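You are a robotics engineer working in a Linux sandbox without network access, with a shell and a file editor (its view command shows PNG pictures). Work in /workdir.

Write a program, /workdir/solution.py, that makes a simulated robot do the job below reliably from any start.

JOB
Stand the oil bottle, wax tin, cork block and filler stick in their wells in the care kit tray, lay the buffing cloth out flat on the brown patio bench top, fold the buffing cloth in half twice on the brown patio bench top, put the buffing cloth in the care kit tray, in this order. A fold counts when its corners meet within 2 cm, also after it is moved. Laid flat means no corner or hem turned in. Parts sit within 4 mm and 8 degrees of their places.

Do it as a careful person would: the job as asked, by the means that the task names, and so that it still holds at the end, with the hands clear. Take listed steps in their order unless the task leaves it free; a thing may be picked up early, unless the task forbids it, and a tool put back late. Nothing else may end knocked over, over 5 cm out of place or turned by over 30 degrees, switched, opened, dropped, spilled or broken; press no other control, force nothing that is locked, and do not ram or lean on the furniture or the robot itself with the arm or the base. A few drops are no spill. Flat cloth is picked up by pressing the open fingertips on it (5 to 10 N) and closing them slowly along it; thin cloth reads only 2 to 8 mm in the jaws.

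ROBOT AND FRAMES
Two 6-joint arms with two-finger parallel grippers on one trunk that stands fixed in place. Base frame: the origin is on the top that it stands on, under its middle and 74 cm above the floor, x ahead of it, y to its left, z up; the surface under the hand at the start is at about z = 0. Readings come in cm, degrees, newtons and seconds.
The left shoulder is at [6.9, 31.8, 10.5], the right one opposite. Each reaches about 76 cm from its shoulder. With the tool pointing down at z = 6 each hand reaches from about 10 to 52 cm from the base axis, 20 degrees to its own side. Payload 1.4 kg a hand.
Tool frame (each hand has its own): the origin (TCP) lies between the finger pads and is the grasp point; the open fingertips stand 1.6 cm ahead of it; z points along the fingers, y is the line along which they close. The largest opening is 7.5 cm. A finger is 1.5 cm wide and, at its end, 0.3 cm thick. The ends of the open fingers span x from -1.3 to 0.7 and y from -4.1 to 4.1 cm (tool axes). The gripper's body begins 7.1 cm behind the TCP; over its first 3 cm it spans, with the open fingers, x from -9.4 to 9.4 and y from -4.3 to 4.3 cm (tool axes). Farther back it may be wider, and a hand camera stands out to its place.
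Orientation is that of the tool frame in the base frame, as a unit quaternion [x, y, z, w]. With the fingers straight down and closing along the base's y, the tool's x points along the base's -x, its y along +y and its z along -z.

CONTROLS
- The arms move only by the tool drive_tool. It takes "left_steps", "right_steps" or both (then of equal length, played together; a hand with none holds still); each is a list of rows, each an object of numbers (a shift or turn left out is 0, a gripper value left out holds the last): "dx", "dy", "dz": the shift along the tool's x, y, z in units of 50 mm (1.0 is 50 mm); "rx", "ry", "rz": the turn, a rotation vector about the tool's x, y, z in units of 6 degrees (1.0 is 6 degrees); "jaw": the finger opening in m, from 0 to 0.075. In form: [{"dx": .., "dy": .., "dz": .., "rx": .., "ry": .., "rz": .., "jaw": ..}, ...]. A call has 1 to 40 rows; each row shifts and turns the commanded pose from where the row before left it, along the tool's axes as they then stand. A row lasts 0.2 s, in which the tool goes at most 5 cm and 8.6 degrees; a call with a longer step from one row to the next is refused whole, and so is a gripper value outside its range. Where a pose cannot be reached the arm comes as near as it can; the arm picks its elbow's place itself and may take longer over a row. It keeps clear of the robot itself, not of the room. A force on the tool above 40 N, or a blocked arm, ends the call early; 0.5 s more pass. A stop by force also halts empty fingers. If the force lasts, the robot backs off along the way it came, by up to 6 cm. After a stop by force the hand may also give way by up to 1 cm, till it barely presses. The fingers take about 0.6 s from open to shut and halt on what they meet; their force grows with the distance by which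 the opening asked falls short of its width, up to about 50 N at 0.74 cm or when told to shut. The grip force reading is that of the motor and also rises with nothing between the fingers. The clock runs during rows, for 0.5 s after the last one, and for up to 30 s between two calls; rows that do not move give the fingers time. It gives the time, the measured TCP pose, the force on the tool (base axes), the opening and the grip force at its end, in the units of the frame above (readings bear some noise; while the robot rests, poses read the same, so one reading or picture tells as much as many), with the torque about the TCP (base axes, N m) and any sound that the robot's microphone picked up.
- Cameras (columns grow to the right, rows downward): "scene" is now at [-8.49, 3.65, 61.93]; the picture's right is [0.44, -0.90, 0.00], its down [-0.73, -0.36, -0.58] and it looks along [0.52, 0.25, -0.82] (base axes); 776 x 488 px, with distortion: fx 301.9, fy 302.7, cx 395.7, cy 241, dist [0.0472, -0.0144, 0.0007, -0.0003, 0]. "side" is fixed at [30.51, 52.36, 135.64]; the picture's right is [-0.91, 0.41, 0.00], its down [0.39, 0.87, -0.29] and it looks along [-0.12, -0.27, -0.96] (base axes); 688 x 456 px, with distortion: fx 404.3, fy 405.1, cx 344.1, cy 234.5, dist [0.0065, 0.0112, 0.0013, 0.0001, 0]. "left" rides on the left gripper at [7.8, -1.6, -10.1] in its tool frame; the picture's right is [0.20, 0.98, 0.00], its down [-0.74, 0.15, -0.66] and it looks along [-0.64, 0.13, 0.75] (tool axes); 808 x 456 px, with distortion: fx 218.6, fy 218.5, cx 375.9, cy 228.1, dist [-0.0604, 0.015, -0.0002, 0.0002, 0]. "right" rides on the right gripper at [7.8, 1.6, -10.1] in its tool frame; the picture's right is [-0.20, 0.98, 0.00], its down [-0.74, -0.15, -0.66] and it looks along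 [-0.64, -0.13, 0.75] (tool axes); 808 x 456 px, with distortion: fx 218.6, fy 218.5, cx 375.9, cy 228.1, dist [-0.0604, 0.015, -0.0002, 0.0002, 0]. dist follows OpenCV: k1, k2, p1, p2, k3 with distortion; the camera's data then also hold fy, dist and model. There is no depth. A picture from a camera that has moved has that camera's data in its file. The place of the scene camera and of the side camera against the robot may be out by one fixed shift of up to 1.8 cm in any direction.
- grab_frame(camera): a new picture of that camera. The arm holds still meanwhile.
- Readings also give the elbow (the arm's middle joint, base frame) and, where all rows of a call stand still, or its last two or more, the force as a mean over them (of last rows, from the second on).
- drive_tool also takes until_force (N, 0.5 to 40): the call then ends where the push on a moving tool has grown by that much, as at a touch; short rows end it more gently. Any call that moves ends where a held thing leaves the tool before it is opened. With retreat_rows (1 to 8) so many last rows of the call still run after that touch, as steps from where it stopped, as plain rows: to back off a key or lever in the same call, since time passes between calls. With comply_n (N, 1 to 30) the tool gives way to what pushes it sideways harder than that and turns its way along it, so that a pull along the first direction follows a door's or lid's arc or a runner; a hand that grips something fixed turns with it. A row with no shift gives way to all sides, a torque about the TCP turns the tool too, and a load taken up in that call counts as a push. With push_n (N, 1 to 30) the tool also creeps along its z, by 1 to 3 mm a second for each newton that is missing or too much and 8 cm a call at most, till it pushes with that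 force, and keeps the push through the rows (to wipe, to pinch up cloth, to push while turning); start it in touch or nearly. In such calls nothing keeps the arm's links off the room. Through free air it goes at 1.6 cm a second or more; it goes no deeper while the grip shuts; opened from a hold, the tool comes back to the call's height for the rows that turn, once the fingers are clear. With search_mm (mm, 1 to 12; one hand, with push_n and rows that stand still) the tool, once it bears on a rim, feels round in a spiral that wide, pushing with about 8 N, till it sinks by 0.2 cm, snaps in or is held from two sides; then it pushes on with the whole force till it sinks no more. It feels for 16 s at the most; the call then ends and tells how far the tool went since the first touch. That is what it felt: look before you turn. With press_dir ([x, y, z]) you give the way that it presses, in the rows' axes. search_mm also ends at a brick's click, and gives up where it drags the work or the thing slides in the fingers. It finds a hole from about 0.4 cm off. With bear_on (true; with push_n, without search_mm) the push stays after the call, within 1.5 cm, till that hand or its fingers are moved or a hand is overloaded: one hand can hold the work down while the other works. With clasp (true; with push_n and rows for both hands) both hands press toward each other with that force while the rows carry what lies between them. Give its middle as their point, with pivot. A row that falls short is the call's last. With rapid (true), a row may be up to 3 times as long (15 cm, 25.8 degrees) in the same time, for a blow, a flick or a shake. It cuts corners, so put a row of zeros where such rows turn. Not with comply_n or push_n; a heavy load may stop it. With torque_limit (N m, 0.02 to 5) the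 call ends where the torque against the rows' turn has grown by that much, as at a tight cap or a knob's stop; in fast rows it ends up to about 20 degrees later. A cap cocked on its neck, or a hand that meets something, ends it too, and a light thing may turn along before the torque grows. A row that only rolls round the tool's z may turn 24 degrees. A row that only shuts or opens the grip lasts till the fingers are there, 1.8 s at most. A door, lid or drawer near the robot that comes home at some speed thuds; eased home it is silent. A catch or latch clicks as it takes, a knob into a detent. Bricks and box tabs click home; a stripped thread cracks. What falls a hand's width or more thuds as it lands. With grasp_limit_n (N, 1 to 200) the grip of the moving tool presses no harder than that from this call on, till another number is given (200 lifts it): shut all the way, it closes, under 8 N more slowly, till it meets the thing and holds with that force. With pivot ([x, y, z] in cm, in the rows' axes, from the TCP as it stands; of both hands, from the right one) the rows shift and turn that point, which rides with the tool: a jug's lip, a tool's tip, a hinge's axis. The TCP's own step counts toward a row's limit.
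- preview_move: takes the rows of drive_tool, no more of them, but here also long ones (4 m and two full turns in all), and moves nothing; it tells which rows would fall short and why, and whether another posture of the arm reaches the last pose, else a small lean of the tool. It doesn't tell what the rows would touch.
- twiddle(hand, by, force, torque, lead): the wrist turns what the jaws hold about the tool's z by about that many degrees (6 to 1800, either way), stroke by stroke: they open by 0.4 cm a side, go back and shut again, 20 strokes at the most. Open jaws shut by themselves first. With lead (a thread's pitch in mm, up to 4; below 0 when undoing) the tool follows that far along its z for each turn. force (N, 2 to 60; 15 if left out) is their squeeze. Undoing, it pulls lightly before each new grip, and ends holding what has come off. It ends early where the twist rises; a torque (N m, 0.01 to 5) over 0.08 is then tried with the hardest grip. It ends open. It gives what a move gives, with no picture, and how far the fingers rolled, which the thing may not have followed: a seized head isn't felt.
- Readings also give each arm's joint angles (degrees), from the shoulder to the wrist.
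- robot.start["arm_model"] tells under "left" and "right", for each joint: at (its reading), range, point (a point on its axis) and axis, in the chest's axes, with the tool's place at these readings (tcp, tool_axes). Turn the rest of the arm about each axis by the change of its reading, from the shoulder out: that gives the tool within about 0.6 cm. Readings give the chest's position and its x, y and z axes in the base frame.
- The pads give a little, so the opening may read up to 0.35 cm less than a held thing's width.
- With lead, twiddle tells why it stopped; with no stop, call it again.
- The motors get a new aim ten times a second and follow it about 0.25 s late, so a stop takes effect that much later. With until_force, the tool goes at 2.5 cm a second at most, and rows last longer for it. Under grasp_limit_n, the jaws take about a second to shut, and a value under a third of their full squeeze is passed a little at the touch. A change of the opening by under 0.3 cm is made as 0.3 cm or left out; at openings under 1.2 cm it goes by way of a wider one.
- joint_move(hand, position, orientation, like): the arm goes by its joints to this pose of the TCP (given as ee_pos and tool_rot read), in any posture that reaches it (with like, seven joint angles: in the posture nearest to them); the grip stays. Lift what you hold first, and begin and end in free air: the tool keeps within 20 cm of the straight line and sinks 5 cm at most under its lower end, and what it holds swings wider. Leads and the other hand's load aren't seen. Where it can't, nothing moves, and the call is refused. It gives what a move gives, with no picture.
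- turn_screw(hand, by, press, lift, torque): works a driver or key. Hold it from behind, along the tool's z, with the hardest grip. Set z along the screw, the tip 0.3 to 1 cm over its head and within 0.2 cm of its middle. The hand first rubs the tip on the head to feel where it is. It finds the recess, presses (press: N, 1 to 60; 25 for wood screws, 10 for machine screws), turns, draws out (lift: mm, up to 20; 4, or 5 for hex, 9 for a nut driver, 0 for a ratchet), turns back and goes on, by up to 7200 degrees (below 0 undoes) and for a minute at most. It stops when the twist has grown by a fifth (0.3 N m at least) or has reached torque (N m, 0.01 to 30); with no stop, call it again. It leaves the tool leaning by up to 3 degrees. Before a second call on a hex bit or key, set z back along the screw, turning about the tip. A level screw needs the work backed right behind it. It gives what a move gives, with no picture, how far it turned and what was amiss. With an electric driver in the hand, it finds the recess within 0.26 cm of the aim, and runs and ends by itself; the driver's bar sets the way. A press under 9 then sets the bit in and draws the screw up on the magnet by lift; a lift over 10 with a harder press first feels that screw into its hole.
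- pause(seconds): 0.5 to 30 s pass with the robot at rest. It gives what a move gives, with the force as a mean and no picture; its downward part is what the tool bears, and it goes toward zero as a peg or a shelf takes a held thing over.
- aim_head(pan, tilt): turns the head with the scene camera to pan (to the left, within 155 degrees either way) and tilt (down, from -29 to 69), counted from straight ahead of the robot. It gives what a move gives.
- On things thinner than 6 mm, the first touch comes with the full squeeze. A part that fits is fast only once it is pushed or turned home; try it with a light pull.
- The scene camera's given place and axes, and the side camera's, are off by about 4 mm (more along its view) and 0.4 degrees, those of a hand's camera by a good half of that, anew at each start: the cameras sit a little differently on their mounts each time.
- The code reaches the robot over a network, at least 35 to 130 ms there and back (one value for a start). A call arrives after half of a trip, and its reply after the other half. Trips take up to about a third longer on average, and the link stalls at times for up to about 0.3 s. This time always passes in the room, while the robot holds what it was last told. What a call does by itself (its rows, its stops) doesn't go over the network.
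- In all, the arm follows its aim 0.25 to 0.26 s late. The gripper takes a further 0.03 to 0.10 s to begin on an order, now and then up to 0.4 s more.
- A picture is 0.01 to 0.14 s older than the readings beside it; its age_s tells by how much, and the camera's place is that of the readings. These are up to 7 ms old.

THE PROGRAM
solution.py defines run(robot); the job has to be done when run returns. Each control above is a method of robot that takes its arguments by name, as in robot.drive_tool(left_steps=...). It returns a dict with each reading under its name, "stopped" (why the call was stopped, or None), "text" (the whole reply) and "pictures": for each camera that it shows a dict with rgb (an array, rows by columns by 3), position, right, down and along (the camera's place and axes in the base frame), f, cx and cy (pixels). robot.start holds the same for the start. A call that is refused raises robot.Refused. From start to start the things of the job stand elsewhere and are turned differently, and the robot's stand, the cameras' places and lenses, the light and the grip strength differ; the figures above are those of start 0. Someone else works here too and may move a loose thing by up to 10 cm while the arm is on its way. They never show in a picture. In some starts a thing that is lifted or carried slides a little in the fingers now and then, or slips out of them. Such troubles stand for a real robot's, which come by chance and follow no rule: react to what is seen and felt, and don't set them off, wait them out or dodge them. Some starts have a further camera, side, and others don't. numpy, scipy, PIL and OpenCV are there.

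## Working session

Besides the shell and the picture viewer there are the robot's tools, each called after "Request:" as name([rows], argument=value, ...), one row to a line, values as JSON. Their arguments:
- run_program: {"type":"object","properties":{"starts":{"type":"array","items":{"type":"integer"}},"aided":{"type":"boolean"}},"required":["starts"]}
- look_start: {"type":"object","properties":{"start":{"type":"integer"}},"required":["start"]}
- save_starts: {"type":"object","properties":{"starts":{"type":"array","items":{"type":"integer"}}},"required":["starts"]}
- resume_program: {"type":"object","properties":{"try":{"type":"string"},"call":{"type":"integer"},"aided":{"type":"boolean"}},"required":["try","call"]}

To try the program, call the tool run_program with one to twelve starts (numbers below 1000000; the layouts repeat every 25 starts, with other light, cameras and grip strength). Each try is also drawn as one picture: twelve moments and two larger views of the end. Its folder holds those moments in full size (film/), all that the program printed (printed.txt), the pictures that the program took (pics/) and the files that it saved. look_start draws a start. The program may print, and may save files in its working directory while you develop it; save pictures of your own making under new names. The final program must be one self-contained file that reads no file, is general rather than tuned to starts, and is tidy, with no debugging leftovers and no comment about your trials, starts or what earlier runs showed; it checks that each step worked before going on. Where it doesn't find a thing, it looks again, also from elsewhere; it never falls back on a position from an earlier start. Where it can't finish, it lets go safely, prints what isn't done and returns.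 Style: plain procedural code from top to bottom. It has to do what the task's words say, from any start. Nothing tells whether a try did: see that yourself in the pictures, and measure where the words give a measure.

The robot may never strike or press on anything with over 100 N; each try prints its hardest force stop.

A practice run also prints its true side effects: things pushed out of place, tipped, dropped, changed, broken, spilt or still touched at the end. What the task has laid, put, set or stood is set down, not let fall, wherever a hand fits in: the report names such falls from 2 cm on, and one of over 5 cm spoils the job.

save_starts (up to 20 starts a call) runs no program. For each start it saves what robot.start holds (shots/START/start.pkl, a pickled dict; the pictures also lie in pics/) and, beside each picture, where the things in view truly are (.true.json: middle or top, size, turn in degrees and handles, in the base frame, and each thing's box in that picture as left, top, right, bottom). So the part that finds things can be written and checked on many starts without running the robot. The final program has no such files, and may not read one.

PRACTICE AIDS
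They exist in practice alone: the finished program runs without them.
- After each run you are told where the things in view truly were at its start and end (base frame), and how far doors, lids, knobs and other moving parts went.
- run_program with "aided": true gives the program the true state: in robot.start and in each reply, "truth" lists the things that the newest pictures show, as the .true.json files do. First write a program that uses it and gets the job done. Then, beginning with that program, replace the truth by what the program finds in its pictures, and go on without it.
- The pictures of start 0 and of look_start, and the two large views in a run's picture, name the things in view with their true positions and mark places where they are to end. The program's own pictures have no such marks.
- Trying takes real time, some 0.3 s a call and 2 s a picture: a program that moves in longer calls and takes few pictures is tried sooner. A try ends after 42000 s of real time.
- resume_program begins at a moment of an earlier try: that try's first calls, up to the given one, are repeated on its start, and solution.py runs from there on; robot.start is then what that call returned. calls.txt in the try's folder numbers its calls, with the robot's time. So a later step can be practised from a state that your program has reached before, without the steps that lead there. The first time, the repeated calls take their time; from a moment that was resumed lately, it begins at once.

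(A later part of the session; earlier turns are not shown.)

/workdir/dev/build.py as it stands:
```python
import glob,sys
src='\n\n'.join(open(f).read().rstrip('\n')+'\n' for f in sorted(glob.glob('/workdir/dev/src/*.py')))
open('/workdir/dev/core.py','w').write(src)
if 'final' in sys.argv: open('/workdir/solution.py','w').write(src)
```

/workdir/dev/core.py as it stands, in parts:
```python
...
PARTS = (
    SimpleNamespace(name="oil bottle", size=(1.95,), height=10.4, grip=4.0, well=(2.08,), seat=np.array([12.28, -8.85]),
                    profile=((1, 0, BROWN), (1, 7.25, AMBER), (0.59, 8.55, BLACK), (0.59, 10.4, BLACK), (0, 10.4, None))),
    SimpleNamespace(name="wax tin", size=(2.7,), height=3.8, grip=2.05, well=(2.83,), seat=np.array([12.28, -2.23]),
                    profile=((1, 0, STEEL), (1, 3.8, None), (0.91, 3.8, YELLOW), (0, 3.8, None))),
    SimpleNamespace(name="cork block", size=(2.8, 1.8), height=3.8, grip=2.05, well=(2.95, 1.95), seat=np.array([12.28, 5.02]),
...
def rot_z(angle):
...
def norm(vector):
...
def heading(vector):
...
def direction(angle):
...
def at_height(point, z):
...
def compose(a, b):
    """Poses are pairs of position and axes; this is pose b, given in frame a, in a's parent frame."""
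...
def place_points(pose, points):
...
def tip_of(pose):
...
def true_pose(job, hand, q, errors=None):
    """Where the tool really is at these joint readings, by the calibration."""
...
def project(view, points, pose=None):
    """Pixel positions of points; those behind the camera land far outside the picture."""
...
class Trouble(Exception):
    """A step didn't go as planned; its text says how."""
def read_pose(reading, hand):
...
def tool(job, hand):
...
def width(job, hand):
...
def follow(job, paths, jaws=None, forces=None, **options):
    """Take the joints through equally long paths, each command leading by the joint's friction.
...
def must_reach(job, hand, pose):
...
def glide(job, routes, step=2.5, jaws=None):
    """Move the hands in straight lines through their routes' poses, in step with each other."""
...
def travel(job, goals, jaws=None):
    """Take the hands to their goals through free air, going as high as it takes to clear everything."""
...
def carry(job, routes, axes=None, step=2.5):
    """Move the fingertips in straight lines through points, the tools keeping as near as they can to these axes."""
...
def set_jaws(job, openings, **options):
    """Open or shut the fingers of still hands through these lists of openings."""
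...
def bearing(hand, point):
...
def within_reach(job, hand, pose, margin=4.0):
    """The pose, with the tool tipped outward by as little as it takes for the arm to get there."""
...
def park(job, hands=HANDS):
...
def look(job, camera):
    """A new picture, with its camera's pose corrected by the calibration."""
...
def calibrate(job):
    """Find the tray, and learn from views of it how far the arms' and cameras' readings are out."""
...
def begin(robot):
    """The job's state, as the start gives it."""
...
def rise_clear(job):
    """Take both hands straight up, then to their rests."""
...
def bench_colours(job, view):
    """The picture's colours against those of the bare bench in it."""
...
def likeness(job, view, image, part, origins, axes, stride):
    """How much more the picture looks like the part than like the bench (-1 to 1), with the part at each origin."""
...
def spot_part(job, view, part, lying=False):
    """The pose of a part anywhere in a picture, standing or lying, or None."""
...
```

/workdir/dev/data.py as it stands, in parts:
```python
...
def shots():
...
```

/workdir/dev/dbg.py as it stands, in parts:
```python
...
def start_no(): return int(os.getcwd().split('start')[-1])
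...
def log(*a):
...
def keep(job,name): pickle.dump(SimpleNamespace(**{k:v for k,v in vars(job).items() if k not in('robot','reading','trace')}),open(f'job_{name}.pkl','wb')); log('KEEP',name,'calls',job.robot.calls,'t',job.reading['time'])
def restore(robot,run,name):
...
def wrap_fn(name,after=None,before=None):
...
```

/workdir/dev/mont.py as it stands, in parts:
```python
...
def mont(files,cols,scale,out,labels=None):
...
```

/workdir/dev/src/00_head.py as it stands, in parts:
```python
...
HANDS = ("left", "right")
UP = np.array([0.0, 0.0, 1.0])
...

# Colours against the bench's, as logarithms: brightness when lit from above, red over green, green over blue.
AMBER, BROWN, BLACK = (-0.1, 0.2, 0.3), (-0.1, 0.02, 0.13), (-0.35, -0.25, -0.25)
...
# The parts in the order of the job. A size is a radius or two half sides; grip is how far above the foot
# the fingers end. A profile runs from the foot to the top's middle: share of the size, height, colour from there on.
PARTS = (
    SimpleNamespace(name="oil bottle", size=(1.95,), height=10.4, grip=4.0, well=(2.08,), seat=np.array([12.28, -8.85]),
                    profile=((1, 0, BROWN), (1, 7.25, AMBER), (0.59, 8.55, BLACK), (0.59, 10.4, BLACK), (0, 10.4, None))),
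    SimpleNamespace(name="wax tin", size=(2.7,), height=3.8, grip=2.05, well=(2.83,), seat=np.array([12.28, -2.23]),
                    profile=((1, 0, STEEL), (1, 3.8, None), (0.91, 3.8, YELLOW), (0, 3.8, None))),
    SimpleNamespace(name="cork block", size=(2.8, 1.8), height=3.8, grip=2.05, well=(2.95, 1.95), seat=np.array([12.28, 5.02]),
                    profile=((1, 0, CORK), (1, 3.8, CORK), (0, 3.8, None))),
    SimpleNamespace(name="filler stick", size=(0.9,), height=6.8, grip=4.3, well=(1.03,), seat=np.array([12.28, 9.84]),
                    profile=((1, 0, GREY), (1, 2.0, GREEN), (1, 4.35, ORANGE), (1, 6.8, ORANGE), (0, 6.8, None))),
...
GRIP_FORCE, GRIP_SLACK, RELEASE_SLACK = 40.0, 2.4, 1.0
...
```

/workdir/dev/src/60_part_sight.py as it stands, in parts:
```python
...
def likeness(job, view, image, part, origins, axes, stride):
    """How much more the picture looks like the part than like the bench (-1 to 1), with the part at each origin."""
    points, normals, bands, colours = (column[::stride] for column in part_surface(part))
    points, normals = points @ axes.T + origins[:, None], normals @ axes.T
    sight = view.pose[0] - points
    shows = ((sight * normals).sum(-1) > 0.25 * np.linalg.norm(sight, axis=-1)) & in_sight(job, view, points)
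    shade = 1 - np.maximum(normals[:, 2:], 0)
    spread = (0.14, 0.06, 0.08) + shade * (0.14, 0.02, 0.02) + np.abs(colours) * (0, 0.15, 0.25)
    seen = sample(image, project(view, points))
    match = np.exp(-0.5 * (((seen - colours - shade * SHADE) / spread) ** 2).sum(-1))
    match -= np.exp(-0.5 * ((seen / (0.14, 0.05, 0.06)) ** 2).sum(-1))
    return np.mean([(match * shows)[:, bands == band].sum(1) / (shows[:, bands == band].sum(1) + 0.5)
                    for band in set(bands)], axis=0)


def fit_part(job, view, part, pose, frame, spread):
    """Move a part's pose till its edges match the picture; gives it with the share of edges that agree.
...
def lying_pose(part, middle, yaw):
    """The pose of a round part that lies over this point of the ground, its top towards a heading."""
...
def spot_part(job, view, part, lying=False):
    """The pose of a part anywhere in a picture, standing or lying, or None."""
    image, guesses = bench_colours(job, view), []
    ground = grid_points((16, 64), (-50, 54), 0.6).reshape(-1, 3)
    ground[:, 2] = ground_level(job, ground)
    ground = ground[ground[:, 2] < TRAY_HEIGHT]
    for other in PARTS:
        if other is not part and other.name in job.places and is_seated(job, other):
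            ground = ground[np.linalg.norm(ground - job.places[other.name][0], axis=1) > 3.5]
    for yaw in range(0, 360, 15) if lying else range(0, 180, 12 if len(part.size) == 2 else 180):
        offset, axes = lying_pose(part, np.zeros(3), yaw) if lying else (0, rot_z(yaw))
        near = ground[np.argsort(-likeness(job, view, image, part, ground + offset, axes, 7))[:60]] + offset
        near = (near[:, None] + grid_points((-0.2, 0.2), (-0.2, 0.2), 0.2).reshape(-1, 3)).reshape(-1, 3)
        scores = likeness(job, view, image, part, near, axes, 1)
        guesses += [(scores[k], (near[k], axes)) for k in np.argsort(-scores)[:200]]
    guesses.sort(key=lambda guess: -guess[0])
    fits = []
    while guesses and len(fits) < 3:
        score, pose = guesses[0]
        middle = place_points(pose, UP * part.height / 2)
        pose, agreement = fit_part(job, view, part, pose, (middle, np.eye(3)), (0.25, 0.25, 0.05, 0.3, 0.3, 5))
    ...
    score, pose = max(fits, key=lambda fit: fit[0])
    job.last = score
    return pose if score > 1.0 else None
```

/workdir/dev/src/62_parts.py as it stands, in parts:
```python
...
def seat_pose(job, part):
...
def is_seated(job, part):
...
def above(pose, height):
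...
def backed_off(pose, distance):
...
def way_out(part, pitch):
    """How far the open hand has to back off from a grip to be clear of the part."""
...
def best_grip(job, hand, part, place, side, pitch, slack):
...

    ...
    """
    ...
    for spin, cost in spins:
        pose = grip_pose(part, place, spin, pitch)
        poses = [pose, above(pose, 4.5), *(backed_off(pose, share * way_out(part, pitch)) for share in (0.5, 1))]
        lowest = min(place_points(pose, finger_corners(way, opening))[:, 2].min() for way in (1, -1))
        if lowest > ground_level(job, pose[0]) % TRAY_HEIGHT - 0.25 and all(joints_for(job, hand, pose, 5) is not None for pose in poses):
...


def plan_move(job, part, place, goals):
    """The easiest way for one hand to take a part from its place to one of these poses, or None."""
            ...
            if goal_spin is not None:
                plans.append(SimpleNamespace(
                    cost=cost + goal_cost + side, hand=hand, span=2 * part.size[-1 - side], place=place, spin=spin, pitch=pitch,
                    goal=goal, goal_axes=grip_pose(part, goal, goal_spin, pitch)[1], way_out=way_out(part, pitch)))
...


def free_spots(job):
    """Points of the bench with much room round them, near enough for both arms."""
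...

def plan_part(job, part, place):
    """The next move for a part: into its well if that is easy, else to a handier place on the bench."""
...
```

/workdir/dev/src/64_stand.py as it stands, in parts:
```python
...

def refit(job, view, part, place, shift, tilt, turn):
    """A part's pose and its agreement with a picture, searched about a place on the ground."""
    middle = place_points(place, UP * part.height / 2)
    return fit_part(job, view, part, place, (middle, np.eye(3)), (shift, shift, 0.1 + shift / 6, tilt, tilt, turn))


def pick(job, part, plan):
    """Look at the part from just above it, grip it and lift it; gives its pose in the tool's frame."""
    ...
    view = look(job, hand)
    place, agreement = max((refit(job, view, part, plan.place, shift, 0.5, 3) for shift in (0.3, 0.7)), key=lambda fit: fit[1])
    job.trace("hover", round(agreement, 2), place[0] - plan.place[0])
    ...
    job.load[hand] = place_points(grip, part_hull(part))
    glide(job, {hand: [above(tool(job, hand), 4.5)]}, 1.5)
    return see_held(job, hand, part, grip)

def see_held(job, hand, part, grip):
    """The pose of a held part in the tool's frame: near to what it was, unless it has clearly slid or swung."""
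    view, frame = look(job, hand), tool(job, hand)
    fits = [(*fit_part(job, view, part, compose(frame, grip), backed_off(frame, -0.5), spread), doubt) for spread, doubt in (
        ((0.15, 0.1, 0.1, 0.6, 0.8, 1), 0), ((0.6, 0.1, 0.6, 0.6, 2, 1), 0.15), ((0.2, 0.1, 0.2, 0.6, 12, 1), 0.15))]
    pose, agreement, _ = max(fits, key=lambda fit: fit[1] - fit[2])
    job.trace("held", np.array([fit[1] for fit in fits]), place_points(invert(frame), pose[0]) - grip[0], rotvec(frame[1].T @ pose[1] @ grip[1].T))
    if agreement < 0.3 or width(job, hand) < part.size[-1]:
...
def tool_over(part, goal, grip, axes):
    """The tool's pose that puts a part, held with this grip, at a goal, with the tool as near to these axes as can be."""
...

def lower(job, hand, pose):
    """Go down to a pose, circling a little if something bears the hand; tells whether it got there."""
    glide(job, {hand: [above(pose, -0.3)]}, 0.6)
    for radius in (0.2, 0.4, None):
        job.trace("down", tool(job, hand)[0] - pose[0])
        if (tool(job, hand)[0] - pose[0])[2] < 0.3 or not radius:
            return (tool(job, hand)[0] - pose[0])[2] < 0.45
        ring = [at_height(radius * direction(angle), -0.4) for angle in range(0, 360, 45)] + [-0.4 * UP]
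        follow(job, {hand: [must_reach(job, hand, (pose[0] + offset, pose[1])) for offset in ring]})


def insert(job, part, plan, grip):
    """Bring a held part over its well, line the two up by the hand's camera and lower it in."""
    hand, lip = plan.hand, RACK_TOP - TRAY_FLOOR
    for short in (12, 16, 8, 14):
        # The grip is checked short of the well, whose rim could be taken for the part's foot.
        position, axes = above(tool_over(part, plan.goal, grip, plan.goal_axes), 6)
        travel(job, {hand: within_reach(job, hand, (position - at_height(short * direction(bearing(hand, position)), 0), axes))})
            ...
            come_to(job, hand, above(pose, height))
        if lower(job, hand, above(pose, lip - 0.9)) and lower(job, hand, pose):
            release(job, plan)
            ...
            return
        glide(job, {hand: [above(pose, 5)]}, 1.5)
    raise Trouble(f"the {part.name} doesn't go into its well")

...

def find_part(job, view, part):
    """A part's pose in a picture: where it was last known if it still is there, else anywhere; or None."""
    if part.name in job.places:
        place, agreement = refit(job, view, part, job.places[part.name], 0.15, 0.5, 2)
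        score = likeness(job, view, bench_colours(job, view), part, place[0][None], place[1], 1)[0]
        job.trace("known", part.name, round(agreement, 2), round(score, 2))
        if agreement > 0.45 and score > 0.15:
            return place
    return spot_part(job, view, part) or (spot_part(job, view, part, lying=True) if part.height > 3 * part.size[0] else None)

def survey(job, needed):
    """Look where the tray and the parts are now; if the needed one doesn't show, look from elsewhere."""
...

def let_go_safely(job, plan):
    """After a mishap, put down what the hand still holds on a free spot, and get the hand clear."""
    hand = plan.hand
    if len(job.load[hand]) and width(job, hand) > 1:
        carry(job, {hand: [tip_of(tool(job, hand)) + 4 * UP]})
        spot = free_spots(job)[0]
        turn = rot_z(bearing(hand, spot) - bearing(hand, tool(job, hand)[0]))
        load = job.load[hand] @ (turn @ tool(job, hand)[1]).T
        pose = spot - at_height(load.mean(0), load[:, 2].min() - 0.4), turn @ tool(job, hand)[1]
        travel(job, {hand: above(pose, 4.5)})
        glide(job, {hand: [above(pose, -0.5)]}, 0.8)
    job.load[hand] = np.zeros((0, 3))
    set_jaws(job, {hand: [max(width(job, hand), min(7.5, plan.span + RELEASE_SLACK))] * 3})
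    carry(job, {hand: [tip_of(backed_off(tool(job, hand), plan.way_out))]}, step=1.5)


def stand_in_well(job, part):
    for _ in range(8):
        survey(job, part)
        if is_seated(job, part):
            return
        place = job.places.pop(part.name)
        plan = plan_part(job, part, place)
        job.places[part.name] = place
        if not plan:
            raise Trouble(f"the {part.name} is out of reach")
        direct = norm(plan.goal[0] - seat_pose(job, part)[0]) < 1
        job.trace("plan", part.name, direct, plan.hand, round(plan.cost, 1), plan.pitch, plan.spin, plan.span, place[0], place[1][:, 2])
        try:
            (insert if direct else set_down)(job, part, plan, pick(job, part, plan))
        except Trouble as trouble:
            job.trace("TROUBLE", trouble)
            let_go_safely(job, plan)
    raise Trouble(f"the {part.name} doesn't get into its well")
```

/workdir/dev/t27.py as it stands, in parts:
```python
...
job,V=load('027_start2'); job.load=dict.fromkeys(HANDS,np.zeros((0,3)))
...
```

```bash
cd /workdir; cat > dev/ed.py <<'E'
"""edit helpers"""
def sub(f,a,b):
    f='/workdir/dev/src/'+f if '/' not in f else f
    s=open(f).read(); assert s.count(a)>=1,(f,a); open(f,'w').write(s.replace(a,b))
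def span(f,a,b,new):
    """replace from the start of a up to the start of b (None: the end)"""
    f='/workdir/dev/src/'+f if '/' not in f else f
    s=open(f).read(); i=s.index(a); j=s.index(b,i+1) if b else len(s); open(f,'w').write(s[:i]+new+s[j:])
E
cd dev; python3 - <<'E'
from ed import *
span('00_head.py','# Colours against','SHADE =','''# Colours against the bench's, as logarithms (brightness when lit from above, red over green, green over blue),
# and how loosely they hold: steel mirrors what is round it.
AMBER, BROWN, BLACK = (-0.1, 0.2, 0.3, 1), (-0.1, 0.02, 0.13, 1), (-0.35, -0.25, -0.25, 1)
STEEL, YELLOW, CORK = (0.15, -0.22, -0.12, 2.2), (0.31, -0.07, 0.7, 1), (0.25, -0.03, 0.11, 1)
GREY, GREEN, ORANGE = (0.5, -0.19, -0.17, 1), (0.1, -0.3, -0.16, 1), (0.24, 0.02, 0.16, 1)
''')
sub('60_part_sight.py','''    shade = 1 - np.maximum(normals[:, 2:], 0)
    spread = (0.14, 0.06, 0.08) + shade * (0.14, 0.02, 0.02) + np.abs(colours) * (0, 0.15, 0.25)
''','''    shade, colours, loose = 1 - np.maximum(normals[:, 2:], 0), colours[:, :3], colours[:, 3:]
    spread = loose * ((0.14, 0.06, 0.08) + shade * (0.14, 0.02, 0.02) + np.abs(colours) * (0, 0.15, 0.25))
''')
sub('60_part_sight.py','    job.last = score\n','    job.trace("spot", part.name, lying, round(score, 2))\n')
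sub('62_parts.py','''        poses = [pose, above(pose, 4.5), *(backed_off(pose, share * way_out(part, pitch)) for share in (0.5, 1))]
''','''        poses = [pose, (pose[0] + at_height(direction(bearing(hand, pose[0])), 5), pose[1]),
                 *(backed_off(pose, share * way_out(part, pitch)) for share in (0.5, 1))]
''')
sub('64_stand.py','(shift, shift, 0.1 + shift / 6, tilt, tilt, turn)','(shift, shift, min(shift, 0.4), tilt, tilt, turn)')
sub('64_stand.py','for shift in (0.3, 0.7))','for shift in (0.4, 0.8))')
sub('64_stand.py','''    glide(job, {hand: [above(tool(job, hand), 4.5)]}, 1.5)
    return see_held''','''    lift(job, hand, 4.5)
    return see_held''')
sub('64_stand.py','def refit(','''def lift(job, hand, height):
    carry(job, {hand: [tip_of(tool(job, hand)) + height * UP]}, step=1.5)


def refit(''')
span('64_stand.py','    view, frame = look(job, hand), tool(job, hand)','    pose, agreement, _ = max','''    view, frame = look(job, hand), tool(job, hand)
    pads = backed_off(frame, -0.5)[0], rot_z(heading(frame[1][:, 1]) - 90)
    fits = [(*fit_part(job, view, part, compose(frame, grip), pads, spread), doubt) for spread, doubt in (
        ((0.15, 0.1, 0.12, 0.6, 0.8, 1), 0), ((0.15, 0.1, 0.6, 0.6, 1.5, 1), 0.06), ((0.2, 0.1, 0.2, 0.6, 12, 1), 0.15))]
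''')
span('64_stand.py','def lower(','def insert(','''def lower(job, hand, pose):
    """Take a part down to its seat, circling a little if it bears on the rim; tells whether it got there."""
    def height():
        job.trace("down", tool(job, hand)[0] - pose[0])
        return (tool(job, hand)[0] - pose[0])[2]

    glide(job, {hand: [above(pose, 0.4)]}, 0.6)
    for radius in (0.2, 0.4):
        if height() > 1.1:
            ring = [at_height(radius * direction(angle), 0.3) for angle in range(0, 360, 45)] + [0.3 * UP]
            follow(job, {hand: [must_reach(job, hand, (pose[0] + offset, pose[1])) for offset in ring]})
    if height() < 1.35:
        glide(job, {hand: [above(pose, -0.4)]}, 0.6)
    return height() < 0.9


''')
sub('64_stand.py','if lower(job, hand, above(pose, lip - 0.9)) and lower(job, hand, pose):','if lower(job, hand, pose):')
sub('64_stand.py','        glide(job, {hand: [above(pose, 5)]}, 1.5)\n','        lift(job, hand, 3.5)\n')
span('64_stand.py','def let_go_safely(',None,'''def let_go_safely(job, plan):
    """After a mishap, put down what the hand still holds on a free spot, and get the hand clear."""
    hand = plan.hand
    if len(job.load[hand]) and width(job, hand) > 1:
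        lift(job, hand, 4)
        spot = free_spots(job)[0]
        axes = rot_z(bearing(hand, spot) - bearing(hand, tool(job, hand)[0])) @ tool(job, hand)[1]
        load = job.load[hand] @ axes.T
        pose = spot - at_height(load.mean(0), load[:, 2].min()), axes
        travel(job, {hand: within_reach(job, hand, above(pose, 5))})
        carry(job, {hand: [tip_of(above(pose, -0.6))]}, {hand: axes}, 0.8)
    job.load[hand] = np.zeros((0, 3))
    set_jaws(job, {hand: [max(width(job, hand), min(7.5, plan.span + RELEASE_SLACK))] * 3})
    carry(job, {hand: [tip_of(backed_off(tool(job, hand), plan.way_out))]}, step=1.5)


def stand_in_well(job, part):
    """Move a part till it is seen to stand in its well."""
    plan, problem = None, "it keeps coming out"
    for _ in range(10):
        try:
            if plan:
                let_go_safely(job, plan)
            plan = None
            survey(job, part)
            if is_seated(job, part):
                return
            plan = plan_part(job, part)
            direct = norm(plan.goal[0] - seat_pose(job, part)[0]) < 1
            job.trace("plan", part.name, direct, plan.hand, round(plan.cost, 1), plan.pitch, plan.spin, plan.span, plan.place[0], plan.place[1][:, 2])
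            (insert if direct else set_down)(job, part, plan, pick(job, part, plan))
            plan = None
        except Trouble as trouble:
            job.trace("TROUBLE", trouble)
            problem = trouble
    raise Trouble(f"the {part.name} isn't in its well: {problem}")
''')
span('62_parts.py','def plan_part(',None,'''def plan_part(job, part):
    """The next move for a part: into its well if that is easy, else to a handier place on the bench."""
    place = job.places.pop(part.name)
    plan = plan_move(job, part, place, [seat_pose(job, part)]) if place[1][2, 2] > 0.7 else None
    if not plan or plan.cost > 11.5:
        spots = free_spots(job)
        plan = (plan_move(job, part, place, [(spot, rot_z(bearing("left", spot))) for spot in spots]) or plan
                or plan_move(job, part, place, [lying_pose(part, spots[0], yaw) for yaw in (30, 210)]))
    job.places[part.name] = place
    if not plan:
        raise Trouble("it is out of reach")
    return plan
''')
E
cd ..; python3 dev/build.py; cat dev/t27.py
```

```text
from data import *
job,V=load('027_start2'); job.load=dict.fromkeys(HANDS,np.zeros((0,3)))
f=lambda p:f'{p.hand[0]} c{p.cost:.1f} p{p.pitch} '+('W' if p.goal[0][2]>.5 and p.goal[1][2,2]>.9 else 'U' if p.goal[1][2,2]>.9 else 'L') if p else 'NONE'
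def chain_(part,place):
    out=[]
    for k in range(4):
        p=plan_part(job,part,place); out.append(f(p))
        if not p or out[-1][-1]=='W': break
        place=p.goal
    return ' > '.join(out)
for s in range(25):
    T=things(s); job.tray=tray_of(T); job.places=true_places(T); t=time.time()
    for part in PARTS:
        c=chain_(part,job.places.pop(part.name)); job.places[part.name]=seat_pose(job,part)
        if '>' in c or 'NONE' in c: print(s,part.name,c)
rng=np.random.default_rng(0); job.tray=(np.array([32.5,17,0]),np.eye(3)); job.places={}
for part in (PARTS[0],PARTS[3]):
  for m in [(56,-3,0),(56,20,0),(55,35,0),(45,-8,0),(30,17,.6)]:
    print(part.name,m,[chain_(part,lying_pose(part,np.array(m,float),y)).replace(' ','') for y in (0,70,140,210,280)])
```

```bash
cd /workdir/dev; sed -i 's/p=plan_part(job,part,place); out.append(f(p))/job.places[part.name]=place\n        try: p=plan_part(job,part)\n        except Trouble: p=None\n        del job.places[part.name]; out.append(f(p))/' t27.py; time python3 t27.py 2>&1 | cut -c1-250; cat t25.py
```

```text
0 cork block l c11.5 p32 U > l c3.9 p4 W
1 wax tin r c5.6 p28 U > l c7.9 p4 W
2 cork block l c7.7 p24 U > l c3.9 p4 W
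5 cork block r c7.6 p32 U > l c3.9 p4 W
6 cork block r c3.3 p0 U > l c3.9 p4 W
7 wax tin r c4.2 p20 U > l c7.9 p4 W
8 cork block r c16.5 p40 U > l c4.1 p8 W
9 cork block r c3.6 p4 U > l c3.9 p4 W
10 wax tin r c6.9 p32 U > l c7.9 p4 W
10 cork block l c10.3 p32 U > l c3.9 p4 W
11 cork block l c8.6 p20 U > l c3.9 p4 W
12 wax tin r c2.8 p4 U > l c8.1 p4 W
12 cork block l c5.8 p12 U > l c3.9 p4 W
13 wax tin r c7.8 p36 U > l c7.9 p4 W
14 wax tin r c3.2 p12 U > l c7.9 p4 W
15 cork block r c5.4 p20 U > l c3.9 p4 W
16 wax tin r c6.6 p32 U > l c7.9 p4 W
17 wax tin r c3.2 p12 U > l c7.9 p4 W
18 wax tin r c5.6 p28 U > l c6.9 p0 W
19 wax tin r c5.6 p28 U > l c7.9 p4 W
19 cork block l c13.1 p24 U > l c3.9 p4 W
21 wax tin l c8.0 p32 U > l c7.9 p4 W
21 cork block l c7.6 p24 U > l c3.9 p4 W
23 wax tin r c2.8 p4 U > l c7.9 p4 W
23 cork block r c10.1 p40 U > l c3.9 p4 W
24 cork block l c6.9 p20 U > l c3.9 p4 W
oil bottle (56, -3, 0) ['rc8.0p126L>lc15.3p-60U>lc3.8p12W', 'rc8.2p126L>lc15.3p-60U>lc3.8p12W', 'rc14.5p-60U>lc3.8p12W', 'rc11.4p-48U>lc3.8p12W', 'rc12.9p-54U>lc3.8p12W']
oil bottle (56, 20, 0) ['lc6.6p114L>rc11.6p-48U>lc3.8p12W', 'lc5.5p90L>rc11.6p-48U>lc3.8p12W', 'lc13.8p-60U>lc3.8p12W', 'lc12.9p-54U>lc3.8p12W', 'lc5.7p102L>rc11.6p-48U>lc3.8p12W']
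oil bottle (55, 35, 0) ['lc6.3p114L>rc11.6p-48U>lc3.8p12W', 'lc5.1p96L>rc11.6p-48U>lc3.8p12W', 'lc12.3p-48U>lc3.8p12W', 'lc13.5p-54U>lc3.8p12W', 'lc15.9p-60U>lc3.8p12W']
oil bottle (45, -8, 0) ['rc3.0p96L>lc15.3p-60U>lc3.8p12W', 'lc15.0p-66U>lc3.8p12W', 'lc11.9p-48U>lc3.8p12W', 'rc11.4p-48U>lc3.8p12W', 'rc12.3p54U>lc3.8p12W']
oil bottle (30, 17, 0.6) ['lc4.0p90L>rc11.6p-48U>lc3.8p12W', 'lc14.0p60U>lc3.8p12W', 'lc12.6p-54U>lc3.8p12W', 'rc12.7p-54U>lc3.8p12W', 'rc12.9p-60U>lc3.8p12W']
filler stick (56, -3, 0) ['NONE', 'NONE', 'rc15.6p-72U>lc3.5p8W', 'rc11.1p-54U>lc3.4p4W', 'rc5.2p84L>lc15.6p-66U>lc3.5p8W']
filler stick (56, 20, 0) ['lc11.1p126L>rc11.3p-54U>lc3.4p4W', 'lc5.2p90L>rc11.3p-54U>lc3.4p4W', 'lc14.6p-60U>lc3.5p8W', 'lc14.5p-54U>lc3.5p8W', 'lc5.4p102L>rc11.3p-54U>lc3.4p4W']
filler stick (55, 35, 0) ['lc7.6p120L>rc11.3p-54U>lc3.4p4W', 'lc5.0p96L>rc11.3p-54U>lc3.4p4W', 'lc12.3p-54U>lc3.5p8W', 'lc14.2p-66U>lc3.5p8W', 'lc17.1p-72U>lc3.5p8W']
filler stick (45, -8, 0) ['rc3.1p90L>lc15.6p-66U>lc3.5p8W', 'lc15.8p-72U>lc3.5p8W', 'lc12.4p-54U>lc3.5p8W', 'rc11.1p-54U>lc3.4p4W', 'rc12.3p54U>lc3.5p8W']
filler stick (30, 17, 0.6) ['lc3.9p90L>rc11.3p-54U>lc3.4p4W', 'lc14.8p-60U>lc3.5p8W', 'lc13.5p-66U>lc3.5p8W', 'rc13.2p-60U>lc3.4p4W', 'rc12.1p-54U>lc3.4p4W']
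from data import *
import itertools,collections
for title,src in (('scene',itertools.chain(shots(),runs(R27,['scene']))),('hand',runs(R27[:2],HANDS))):
  D=collections.defaultdict(list); t=time.time(); n=0
  for name,job,v,P in src:
    for part in PARTS:
        if part.name not in P: continue
        p=P[part.name]; vis=visible(v,project(v,p[0]+UP*np.array([[0],[part.height]]))).all()
        g=spot_part(job,v,part); n+=1; e=g[0]-p[0]; a=wrap(heading(g[1][:,0])-heading(p[1][:,0]),180) if len(part.size)==2 else 0
        if not vis: continue
        if norm(e)>.5 or abs(a)>5: print(' bad',name,part.name,'vis',vis,e,round(a),np.array(job.last))
        else: D[part.name].append(np.r_[e[:2],a,job.last])
  print(title,(time.time()-t)/n)
  for k in D: a=np.array(D[k]); print(k,len(a),'mean',a.mean(0),'sd',a.std(0),'min',a.min(0)[3:])
real	2m6.127s
user	2m6.142s
sys	0m0.076s
```

```bash
cd /workdir/dev; python3 - <<'E'
from ed import *
sub('62_parts.py','''                plans.append(SimpleNamespace(
                    cost=cost + goal_cost + side, hand=hand,''','''                tried = sum(old.hand == hand and abs(old.pitch - pitch) < 5 for old in job.failed_plans)
                plans.append(SimpleNamespace(
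                    cost=cost + goal_cost + side + 1.5 * tried, hand=hand,''')
sub('64_stand.py','''    plan, problem = None, "it keeps coming out"
''','''    plan, problem, job.failed_plans = None, "it keeps coming out", []
''')
sub('64_stand.py','''                let_go_safely(job, plan)
''','''                job.failed_plans.append(plan)
                let_go_safely(job, plan)
''')
open('t25.py','w').write('''from data import *
import itertools,collections
D=collections.defaultdict(list); t=time.time(); n=0
for name,job,v,P in shots():
    L=[]; job.trace=lambda *a:L.append(a[-1])
    for part in PARTS:
        if part.name not in P: continue
        p=P[part.name]; g=spot_part(job,v,part); n+=1
        if g is None or norm(g[0]-p[0])>.5: print(' bad',name,part.name,g and g[0]-p[0],L[-1],p[0])
        else: D[part.name].append(np.r_[(g[0]-p[0])[:2],L[-1]])
print((time.time()-t)/n)
for k in D: a=np.array(D[k]); print(k,len(a),'mean',a.mean(0),'sd',a.std(0),'min',a.min(0)[2:])
job,V=load('031_start4'); job.trace=print; job.places={}
for v in [v for v in V if v.cam=='scene'][-3:]: print(spot_part(job,v,PARTS[1]))
''')
E
python3 build.py; python3 t25.py
```

```text
 bad s1 cork block [-27.84 -28.58   0.6 ] 1.07 [46.4 34.6  0. ]
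 bad s1 filler stick None 0.72 [58.2 31.2  0. ]
 bad s3 oil bottle None 0.79 [55.5 34.7  0. ]
 bad s4 cork block [-35.17 -31.58   0.6 ] 1.13 [53.7 37.6  0. ]
 bad s5 oil bottle None 1.0 [50.2 34.7  0. ]
 bad s8 oil bottle None 0.71 [42.6 29.3  0. ]
 bad s9 filler stick None 0.78 [58.6 31.2  0. ]
 bad s10 oil bottle None 0.72 [50.5 35.7  0. ]
 bad s11 oil bottle None 0.73 [55.  28.2  0. ]
 bad s15 wax tin None 0.8 [60.2 29.5  0. ]
 bad s16 filler stick None 0.84 [52.5 29.7  0. ]
 bad s19 oil bottle None 0.75 [45.1 33.7  0. ]
 bad s21 oil bottle None 0.8 [52.4 38.5  0. ]
 bad s22 cork block [-35.54 -24.33   0.6 ] 1.07 [54.1 30.3  0. ]
1.2098802518844605
oil bottle 18 mean [0.08 0.03 1.26] sd [0.09 0.07 0.07] min [1.08]
wax tin 24 mean [0.04 0.   1.42] sd [0.08 0.06 0.05] min [1.31]
cork block 22 mean [-0.04  0.    1.62] sd [0.09 0.04 0.1 ] min [1.4]
filler stick 22 mean [0.06 0.02 1.47] sd [0.06 0.05 0.07] min [1.27]
spot wax tin False 0.81
None
spot wax tin False 0.75
None
spot wax tin False 0.78
None
```

```bash
cd /workdir/dev; python3 - <<'E'
from dbg import *
job,V=load('031_start4'); v=[v for v in V if v.cam=='scene'][-3]; print(v.truth['wax tin'])
u=project(v,np.array([44.5,20,3])).astype(int); im=v.rgb[u[1]-50:u[1]+50,u[0]-80:u[0]+80,::-1]; cv2.imwrite('m1.png',cv2.resize(im,None,fx=4,fy=4,interpolation=cv2.INTER_CUBIC))
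E
```

```text
{'name': 'wax tin', 'centre': [44.2, 22.0, 4.3], 'size': [5.4, 5.4, 3.8], 'yaw': -90.0, 'tilt': 89, 'foot_top_z': [1.4, 7.1]}
```

View /workdir/dev/m1.png

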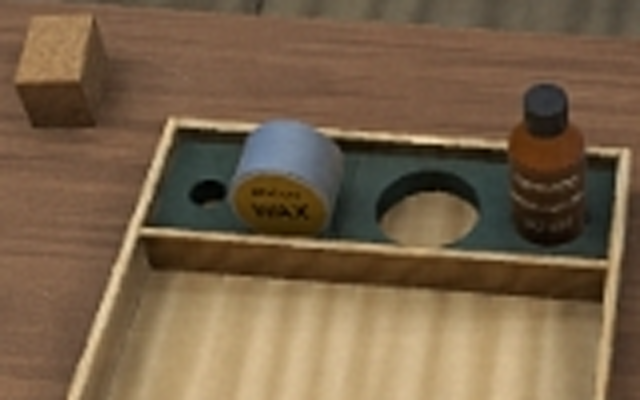

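```bash
cd /workdir/dev; python3 - <<'E'
from ed import *
sub('00_head.py','grip=4.0, well','grip=4.0, sure=0.95, well')
sub('00_head.py','grip=2.05, well=(2.83,)','grip=2.05, sure=1.05, well=(2.83,)')
sub('00_head.py','grip=2.05, well=(2.95','grip=2.05, sure=1.25, well=(2.95')
sub('00_head.py','grip=4.3, well','grip=4.3, sure=1.05, well')
sub('00_head.py','''# the fingers end. A profile''','''# the fingers end; sure is the score from which a sighting counts.
# A profile''')
sub('60_part_sight.py','score > 1.0 else','score > part.sure else')
sub('64_stand.py','if part.height > 3 * part.size[0] else None)','if len(part.size) == 1 else None)')
E
python3 build.py; python3 - <<'E'
from dbg import *
job,V=load('031_start4'); job.trace=print; job.places={PARTS[0].name:seat_pose(job,PARTS[0])}; job.failed_plans=[]; job.load=dict.fromkeys(HANDS,np.zeros((0,3)))
for v in [v for v in V if v.cam=='scene'][-3:-2]:
    p=spot_part(job,v,PARTS[1],True); print(p and (place_points(p,UP*1.9),p[1][:,2]))
if p is None: p=lying_pose(PARTS[1],np.array([44.8,21.8,1.6]),180)
job.places['wax tin']=p; pl=plan_part(job,PARTS[1]); print(pl)
E
```

```text
spot wax tin True 1.05
None
namespace(cost=np.float64(12.866132253905928), hand='left', span=5.4, place=(array([46.7, 21.8,  4.3]), array([[-0., -0., -1.],
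       [ 0., -1.,  0.],
       [-1.,  0.,  0.]])), spin=180, pitch=-48, goal=(array([24., -6.,  0.]), array([[ 0.45,  0.89,  0.  ],
       [-0.89,  0.45,  0.  ],
       [ 0.  ,  0.  ,  1.  ]])), goal_axes=array([[ 0.63,  0.35,  0.7 ],
       [ 0.24, -0.94,  0.26],
       [ 0.74,  0.  , -0.67]]), way_out=np.float64(5.177469589916966))
```

```bash
cd /workdir; sed -i 's/grip=2.05, sure=1.05/grip=2.05, sure=1.0/' dev/src/00_head.py; python3 dev/build.py; sed -n 74,88p runs/031_start4/calls.txt | tr '\n' ';'; cat > solution.py <<'E'
import sys; sys.path.insert(0,'/workdir/dev')
from dbg import *
def _fit(r,job,view,part,*a,**k):
    view.fits=getattr(view,'fits',[])+[(part.name,r[0],view.pose)]
wrap_fn('fit_part',_fit)
@guarded
def run(robot,box):
    if robot.start['time']>1:
        job=restore(robot,f'031_start{start_no()}','cal'); box.append(job); job.command={h:read_pose(robot.start,h) for h in HANDS}
    else:
        job=begin(robot); box.append(job); job.trace=log
        rise_clear(job); calibrate(job); keep(job,'cal')
    for k,part in enumerate(PARTS):
        stand_in_well(job,part); log('DONE',part.name,job.reading['time'],robot.calls)
    park(job); look(job,'scene','end'); keep(job,'parts')
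E
```

```text
74 118.2 s pause;75 120.3 s drive_tool;76 122.1 s drive_tool;77 122.3 s grab_frame;78 125.7 s drive_tool;79 127.2 s drive_tool;80 129.0 s drive_tool;81 132.6 s drive_tool;82 132.7 s grab_frame;83 135.4 s aim_head;84 135.5 s grab_frame;85 137.9 s aim_head;86 137.9 s grab_frame;
```

Request:
resume_program(try="031_start4", call=80, aided=true)

```text
start 4: the program ran to its end; ended at 735 s after 397 calls; force stops 0; side effects: none; picture: runs/032_start4/film.png
truly, at the start (base frame, cm): worktop oil bottle middle [46.5, -9.8, 5.2], turned 160.0 degrees; wax tin middle [53.8, 25.9, 1.9], turned -67.0 degrees; cork block middle [53.7, 37.6, 1.9], turned -82.0 degrees; filler stick middle [37.2, 40.2, 3.4], turned 32.0 degrees; buffing cloth middle [5.6, 63.0, 1.8], its own corners [[18.3, 65.6, 0.3], [6.0, 67.8, 0.1], [-6.3, 68.9, 0.1], [0.5, 50.2, 0.1]], 23% lying open; brown patio bench top top [27.0, -15.0, 0.0], turned -90.0 degrees; care kit tray top [28.6, 17.0, 0.6], turned -90.0 degrees; care kit tray middle [32.5, 17.0, 1.8], turned 90.0 degrees
truly, at the end (base frame, cm): worktop oil bottle middle [33.4, -2.9, 5.8], turned 102.0 degrees; wax tin middle [35.2, 3.4, 2.5], turned -163.0 degrees; cork block middle [37.5, 10.5, 2.5], turned -107.0 degrees; filler stick middle [39.0, 15.1, 4.0], turned -80.0 degrees; buffing cloth middle [5.6, 63.0, 1.8], its own corners [[18.3, 65.6, 0.3], [6.0, 67.8, 0.1], [-6.3, 68.9, 0.1], [0.5, 50.2, 0.1]], 23% lying open; brown patio bench top top [27.0, -15.0, 0.0], turned -90.0 degrees; care kit tray top [20.5, 10.3, 0.6], turned -107.0 degrees; care kit carton middle [4.5, -61.0, 5.5], turned 96.0 degrees
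```

```bash
cd /workdir/runs; grep -E "plan|TROUBLE|STOP|hover|FAILED|down|tray|DONE|spot" 032_start4/log.txt | awk '/^(down|spot|hover)/{printf "%s ", $0; next}{printf "\n%s ", $0}' | cut -c1-230
```

```text
tray [-0.  0.  0.] spot oil bottle False 0.99 spot wax tin False 0.84 spot wax tin True 1.05 spot cork block False 1.59 spot filler stick False 1.62 
plan oil bottle True left 3.8 12 324 3.9 [43.56  7.81  2.3 ] [-0. -0.  1.] hover 0.55 [1.45 0.46 0.26] down [ 1.5  -1.27  3.67] down [ 1.52 -1.14  3.86] down [ 1.64 -1.15  3.89] down [ 1.64 -1.15  3.89] 
TROUBLE the left hand didn't get to its place 
TROUBLE the left hand didn't get to its place 
tray [-8.28 -7.79  0.  ] spot oil bottle False 1.1 spot wax tin False 0.83 spot wax tin True 1.01 
plan oil bottle True right 4.3 8 72 3.9 [23.19 -6.5  -0.01] [-0. -0.  1.] hover 0.58 [-0.21  0.1  -0.22] down [-0.35  0.3   1.29] down [-0.35  0.24  1.26] down [-0.36  0.21  1.24] down [-0.25  0.14  1.19] down [-0.14  0.34  1.29] 
TROUBLE the oil bottle doesn't go into its well 
tray [0.05 0.03 0.  ] spot oil bottle False 1.28 
plan oil bottle True right 4.3 16 36 3.9 [ 26.79 -13.12  -0.  ] [-0.  0.  1.] hover 0.65 [-0.1  -0.15 -0.53] down [ 0.05 -0.02  0.64] down [ 0.05 -0.02  0.64] down [ 0.05 -0.02  0.64] down [-0.02  0.02 -0.12] 
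tray [-0.  0.  0.] 
DONE oil bottle 356.5 149 
tray [-0.  0.  0.] 
plan wax tin False left 13.7 -42 180 5.4 [38.26  9.74  4.97] [-0.94  0.35  0.  ] hover 0.65 [ 0.98 -0.16 -0.46] 
tray [-0.    0.01  0.  ] spot wax tin False 1.31 
plan wax tin True left 8.8 24 288 5.4 [ 25.12 -14.6   -0.  ] [-0.  0.  1.] hover 0.66 [-0.01 -0.92  0.5 ] down [ 0.09 -0.41  1.63] down [ 0.2  -0.47  1.63] down [ 0.23 -0.57  1.61] down [ 0.23 -0.57  1.61] down [ 0.27 -0.81  1.23]
TROUBLE the tray isn't where it was 
tray [0.01 0.   0.  ] spot wax tin False 1.29 
plan wax tin True left 9.6 16 288 5.4 [ 24.82 -14.44  -0.  ] [-0.  0.  1.] hover 0.82 [-0.01 -0.65  0.36] down [-0.02 -0.09  1.49] down [0.13 0.06 1.45] down [0.17 0.03 1.5 ] down [0.17 0.03 1.5 ] down [-0.1   0.01  1.51] down [0.
TROUBLE the wax tin doesn't go into its well 
tray [ 0.01 -0.01  0.  ] spot wax tin False 1.31 
plan wax tin True left 10.3 -8 180 5.4 [ 25.24 -14.54  -0.  ] [-0.  0.  1.] hover 0.74 [-1.13 -0.12  0.04] down [ 0.06 -0.03  0.52] down [ 0.06 -0.03  0.52] down [ 0.06 -0.03  0.52] down [ 0.04 -0.09  0.45] 
tray [ 0.05 -0.11  0.  ] 
DONE wax tin 654.5 340 
tray [-0.  0.  0.] 
plan cork block True left 4.6 16 0 3.6 [54.11 37.29  0.  ] [0. 0. 1.] hover 0.72 [-0.02  0.33 -0.12] down [-0.15  0.07  0.89] down [-0.15  0.07  0.89] down [-0.15  0.07  0.89] down [0.01 0.15 0.78] 
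tray [ 0. -0.  0.] 
DONE cork block 693.0 368 
tray [-0.  0.  0.] 
plan filler stick True left 4.3 0 12 1.8 [37.67 39.86 -0.01] [-0.01 -0.    1.  ] hover 0.68 [ 0.11  0.64 -0.18] down [-0.03 -0.04  0.73] down [-0.03 -0.04  0.73] down [-0.03 -0.04  0.73] down [-0.03 -0.03 -0.13] 
tray [ 0. -0.  0.] 
DONE filler stick 733.6 396 
```

View /workdir/runs/032_start4/film.png

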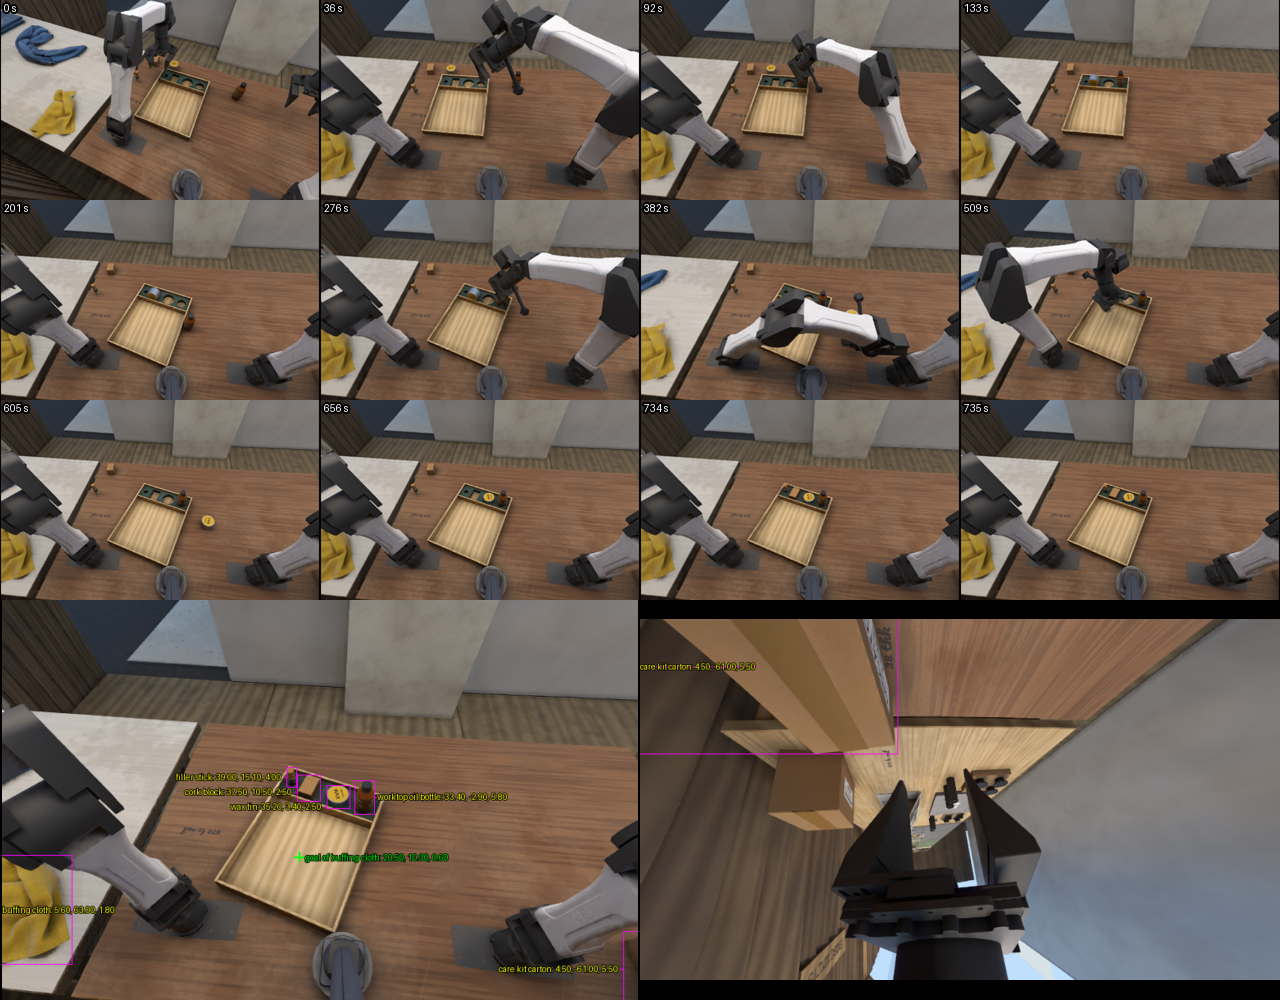

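```bash
cd /workdir; sed -n 1,32p runs/032_start4/log.txt | cut -c1-150 | grep -v known; python3 - <<'E'
import sys; sys.path.insert(0,'/workdir/dev')
from dbg import *
from mont import mont
job,V=load('032_start4'); W=[v for v in V if v.cam=='left'][:9]
for v in W: print(v.reading['time'],v.truth['worktop oil bottle']['centre'],v.truth['worktop oil bottle']['tilt'],tip_of(true_pose(job,'left',v.q)),v.truth['care kit tray'].get('top'))
mont([v.rgb[20:340,150:600,::-1] for v in W[:8]],4,.7,'/workdir/dev/m1.png',[str(k) for k in range(8)])
E
```

```text
tray [-0.  0.  0.]
spot oil bottle False 0.99
spot wax tin False 0.84
spot wax tin True 1.05
spot cork block False 1.59
spot filler stick False 1.62
plan oil bottle True left 3.8 12 324 3.9 [43.56  7.81  2.3 ] [-0. -0.  1.]
hover 0.55 [1.45 0.46 0.26]
held [0.32 0.44 0.53] [ 1.04 -0.04 -0.81] [ 0.06 15.15 -0.1 ]
held [0.56 0.56 0.57] [ 0.01  0.01 -0.02] [-0.03 -0.03  0.01]
off [0.01 0.28 5.66] [  0.5   -0.51 -12.43]
off [-0.11  0.21  4.08] [  0.18   0.   -12.19]
off [-0.04  0.11  4.06] [ -0.27  -0.75 -11.92]
off [ 1.57 -1.54  4.08] [ -3.42  -4.08 -11.75]
down [ 1.5  -1.27  3.67]
down [ 1.52 -1.14  3.86]
down [ 1.64 -1.15  3.89]
down [ 1.64 -1.15  3.89]
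TROUBLE the left hand didn't get to its place
TROUBLE the left hand didn't get to its place
tray [-8.28 -7.79  0.  ]
spot oil bottle False 1.1
spot wax tin False 0.83
spot wax tin True 1.01
plan oil bottle True right 4.3 8 72 3.9 [23.19 -6.5  -0.01] [-0. -0.  1.]
hover 0.58 [-0.21  0.1  -0.22]
held [0.32 0.4  0.51] [ 1.32  0.07 -0.54] [-0.09 17.67  0.03]
held [0.46 0.43 0.33] [-0.08  0.03  0.08] [-0.07 -0.26  0.02]
off [-0.17  0.28  4.95] [ -0.71   0.48 -12.26]
147.8 [44.7, 8.3, 5.8] 0 [41.98  9.19 15.02] None
157.9 [44.9, 8.2, 10.1] 0 [44.88  8.56 10.79] None
160.4 [34.2, 14.1, 8.8] 14 [34.49 14.2   9.73] None
163.0 [45.3, 7.7, 9.2] 16 [45.36  7.77  9.99] None
165.5 [45.2, 7.7, 7.6] 16 [45.34  7.6   8.25] None
168.1 [45.2, 7.6, 7.6] 15 [45.39  7.52  8.15] None
170.6 [46.3, 6.7, 7.6] 1 [46.82  6.13  8.1 ] None
365.0 [33.3, -2.7, 5.8] 0 [32.23 11.93  7.62] None
373.7 [33.3, -2.7, 5.8] 0 [36.45 10.81  7.87] None
```

View /workdir/dev/m1.png

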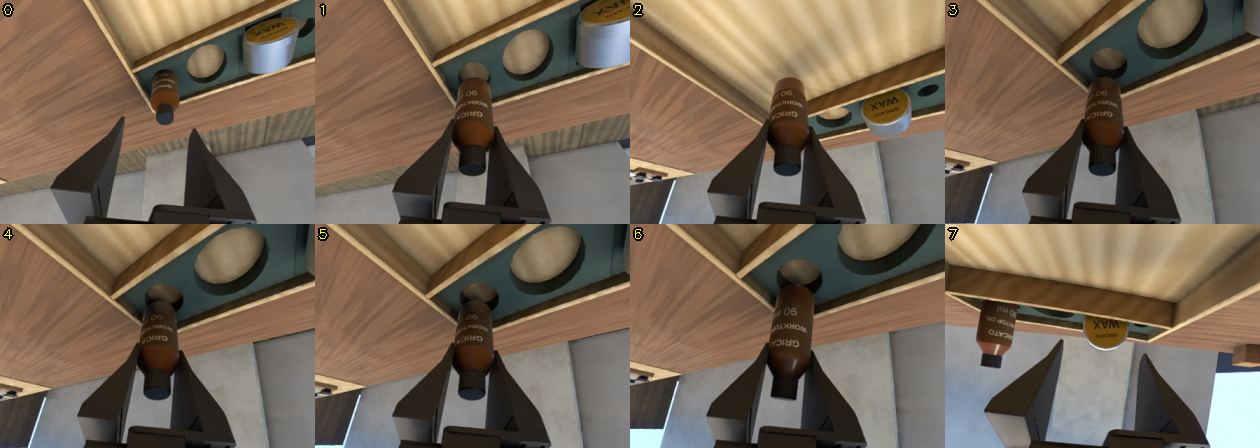

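```bash
cd /workdir/dev; python3 - <<'E'
from ed import *
span('64_stand.py','def find_part(','    return spot_part(job, view, part) or','''def find_part(job, view, part):
    """A part's pose in a picture: where it was last known, else in its well, else anywhere; or None."""
    for guess in filter(None, (job.places.get(part.name), seat_pose(job, part))):
        place, agreement = refit(job, view, part, guess, 0.15, 0.5, 2)
        score = likeness(job, view, bench_colours(job, view), part, place[0][None], place[1], 1)[0]
        job.trace("known", part.name, round(agreement, 2), round(score, 2))
        if agreement > 0.5 and score > 0.25:
            return place
''')
sub('64_stand.py','((0.15, 0.1, 0.6, 0.6, 1.5, 1), 0.06)','((0.15, 0.1, 0.9, 0.6, 1.5, 1), 0.06)')
sub('64_stand.py','''    for short in (12, 16, 8, 14):''','''    for short, high in ((12, 6), (16, 8), (8, 8), (14, 8)):''')
sub('64_stand.py','above(tool_over(part, plan.goal, grip, plan.goal_axes), 6)','above(tool_over(part, plan.goal, grip, plan.goal_axes), high)')
sub('64_stand.py','lift(job, hand, 3.5)','lift(job, hand, 6)')
sub('64_stand.py','lift(job, hand, 4)\n','lift(job, hand, 7)\n')
E
python3 build.py
python3 show.py 027_start19,027_start2,020_start46 2>&1 | tail -2
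```

```text
(no output)
```

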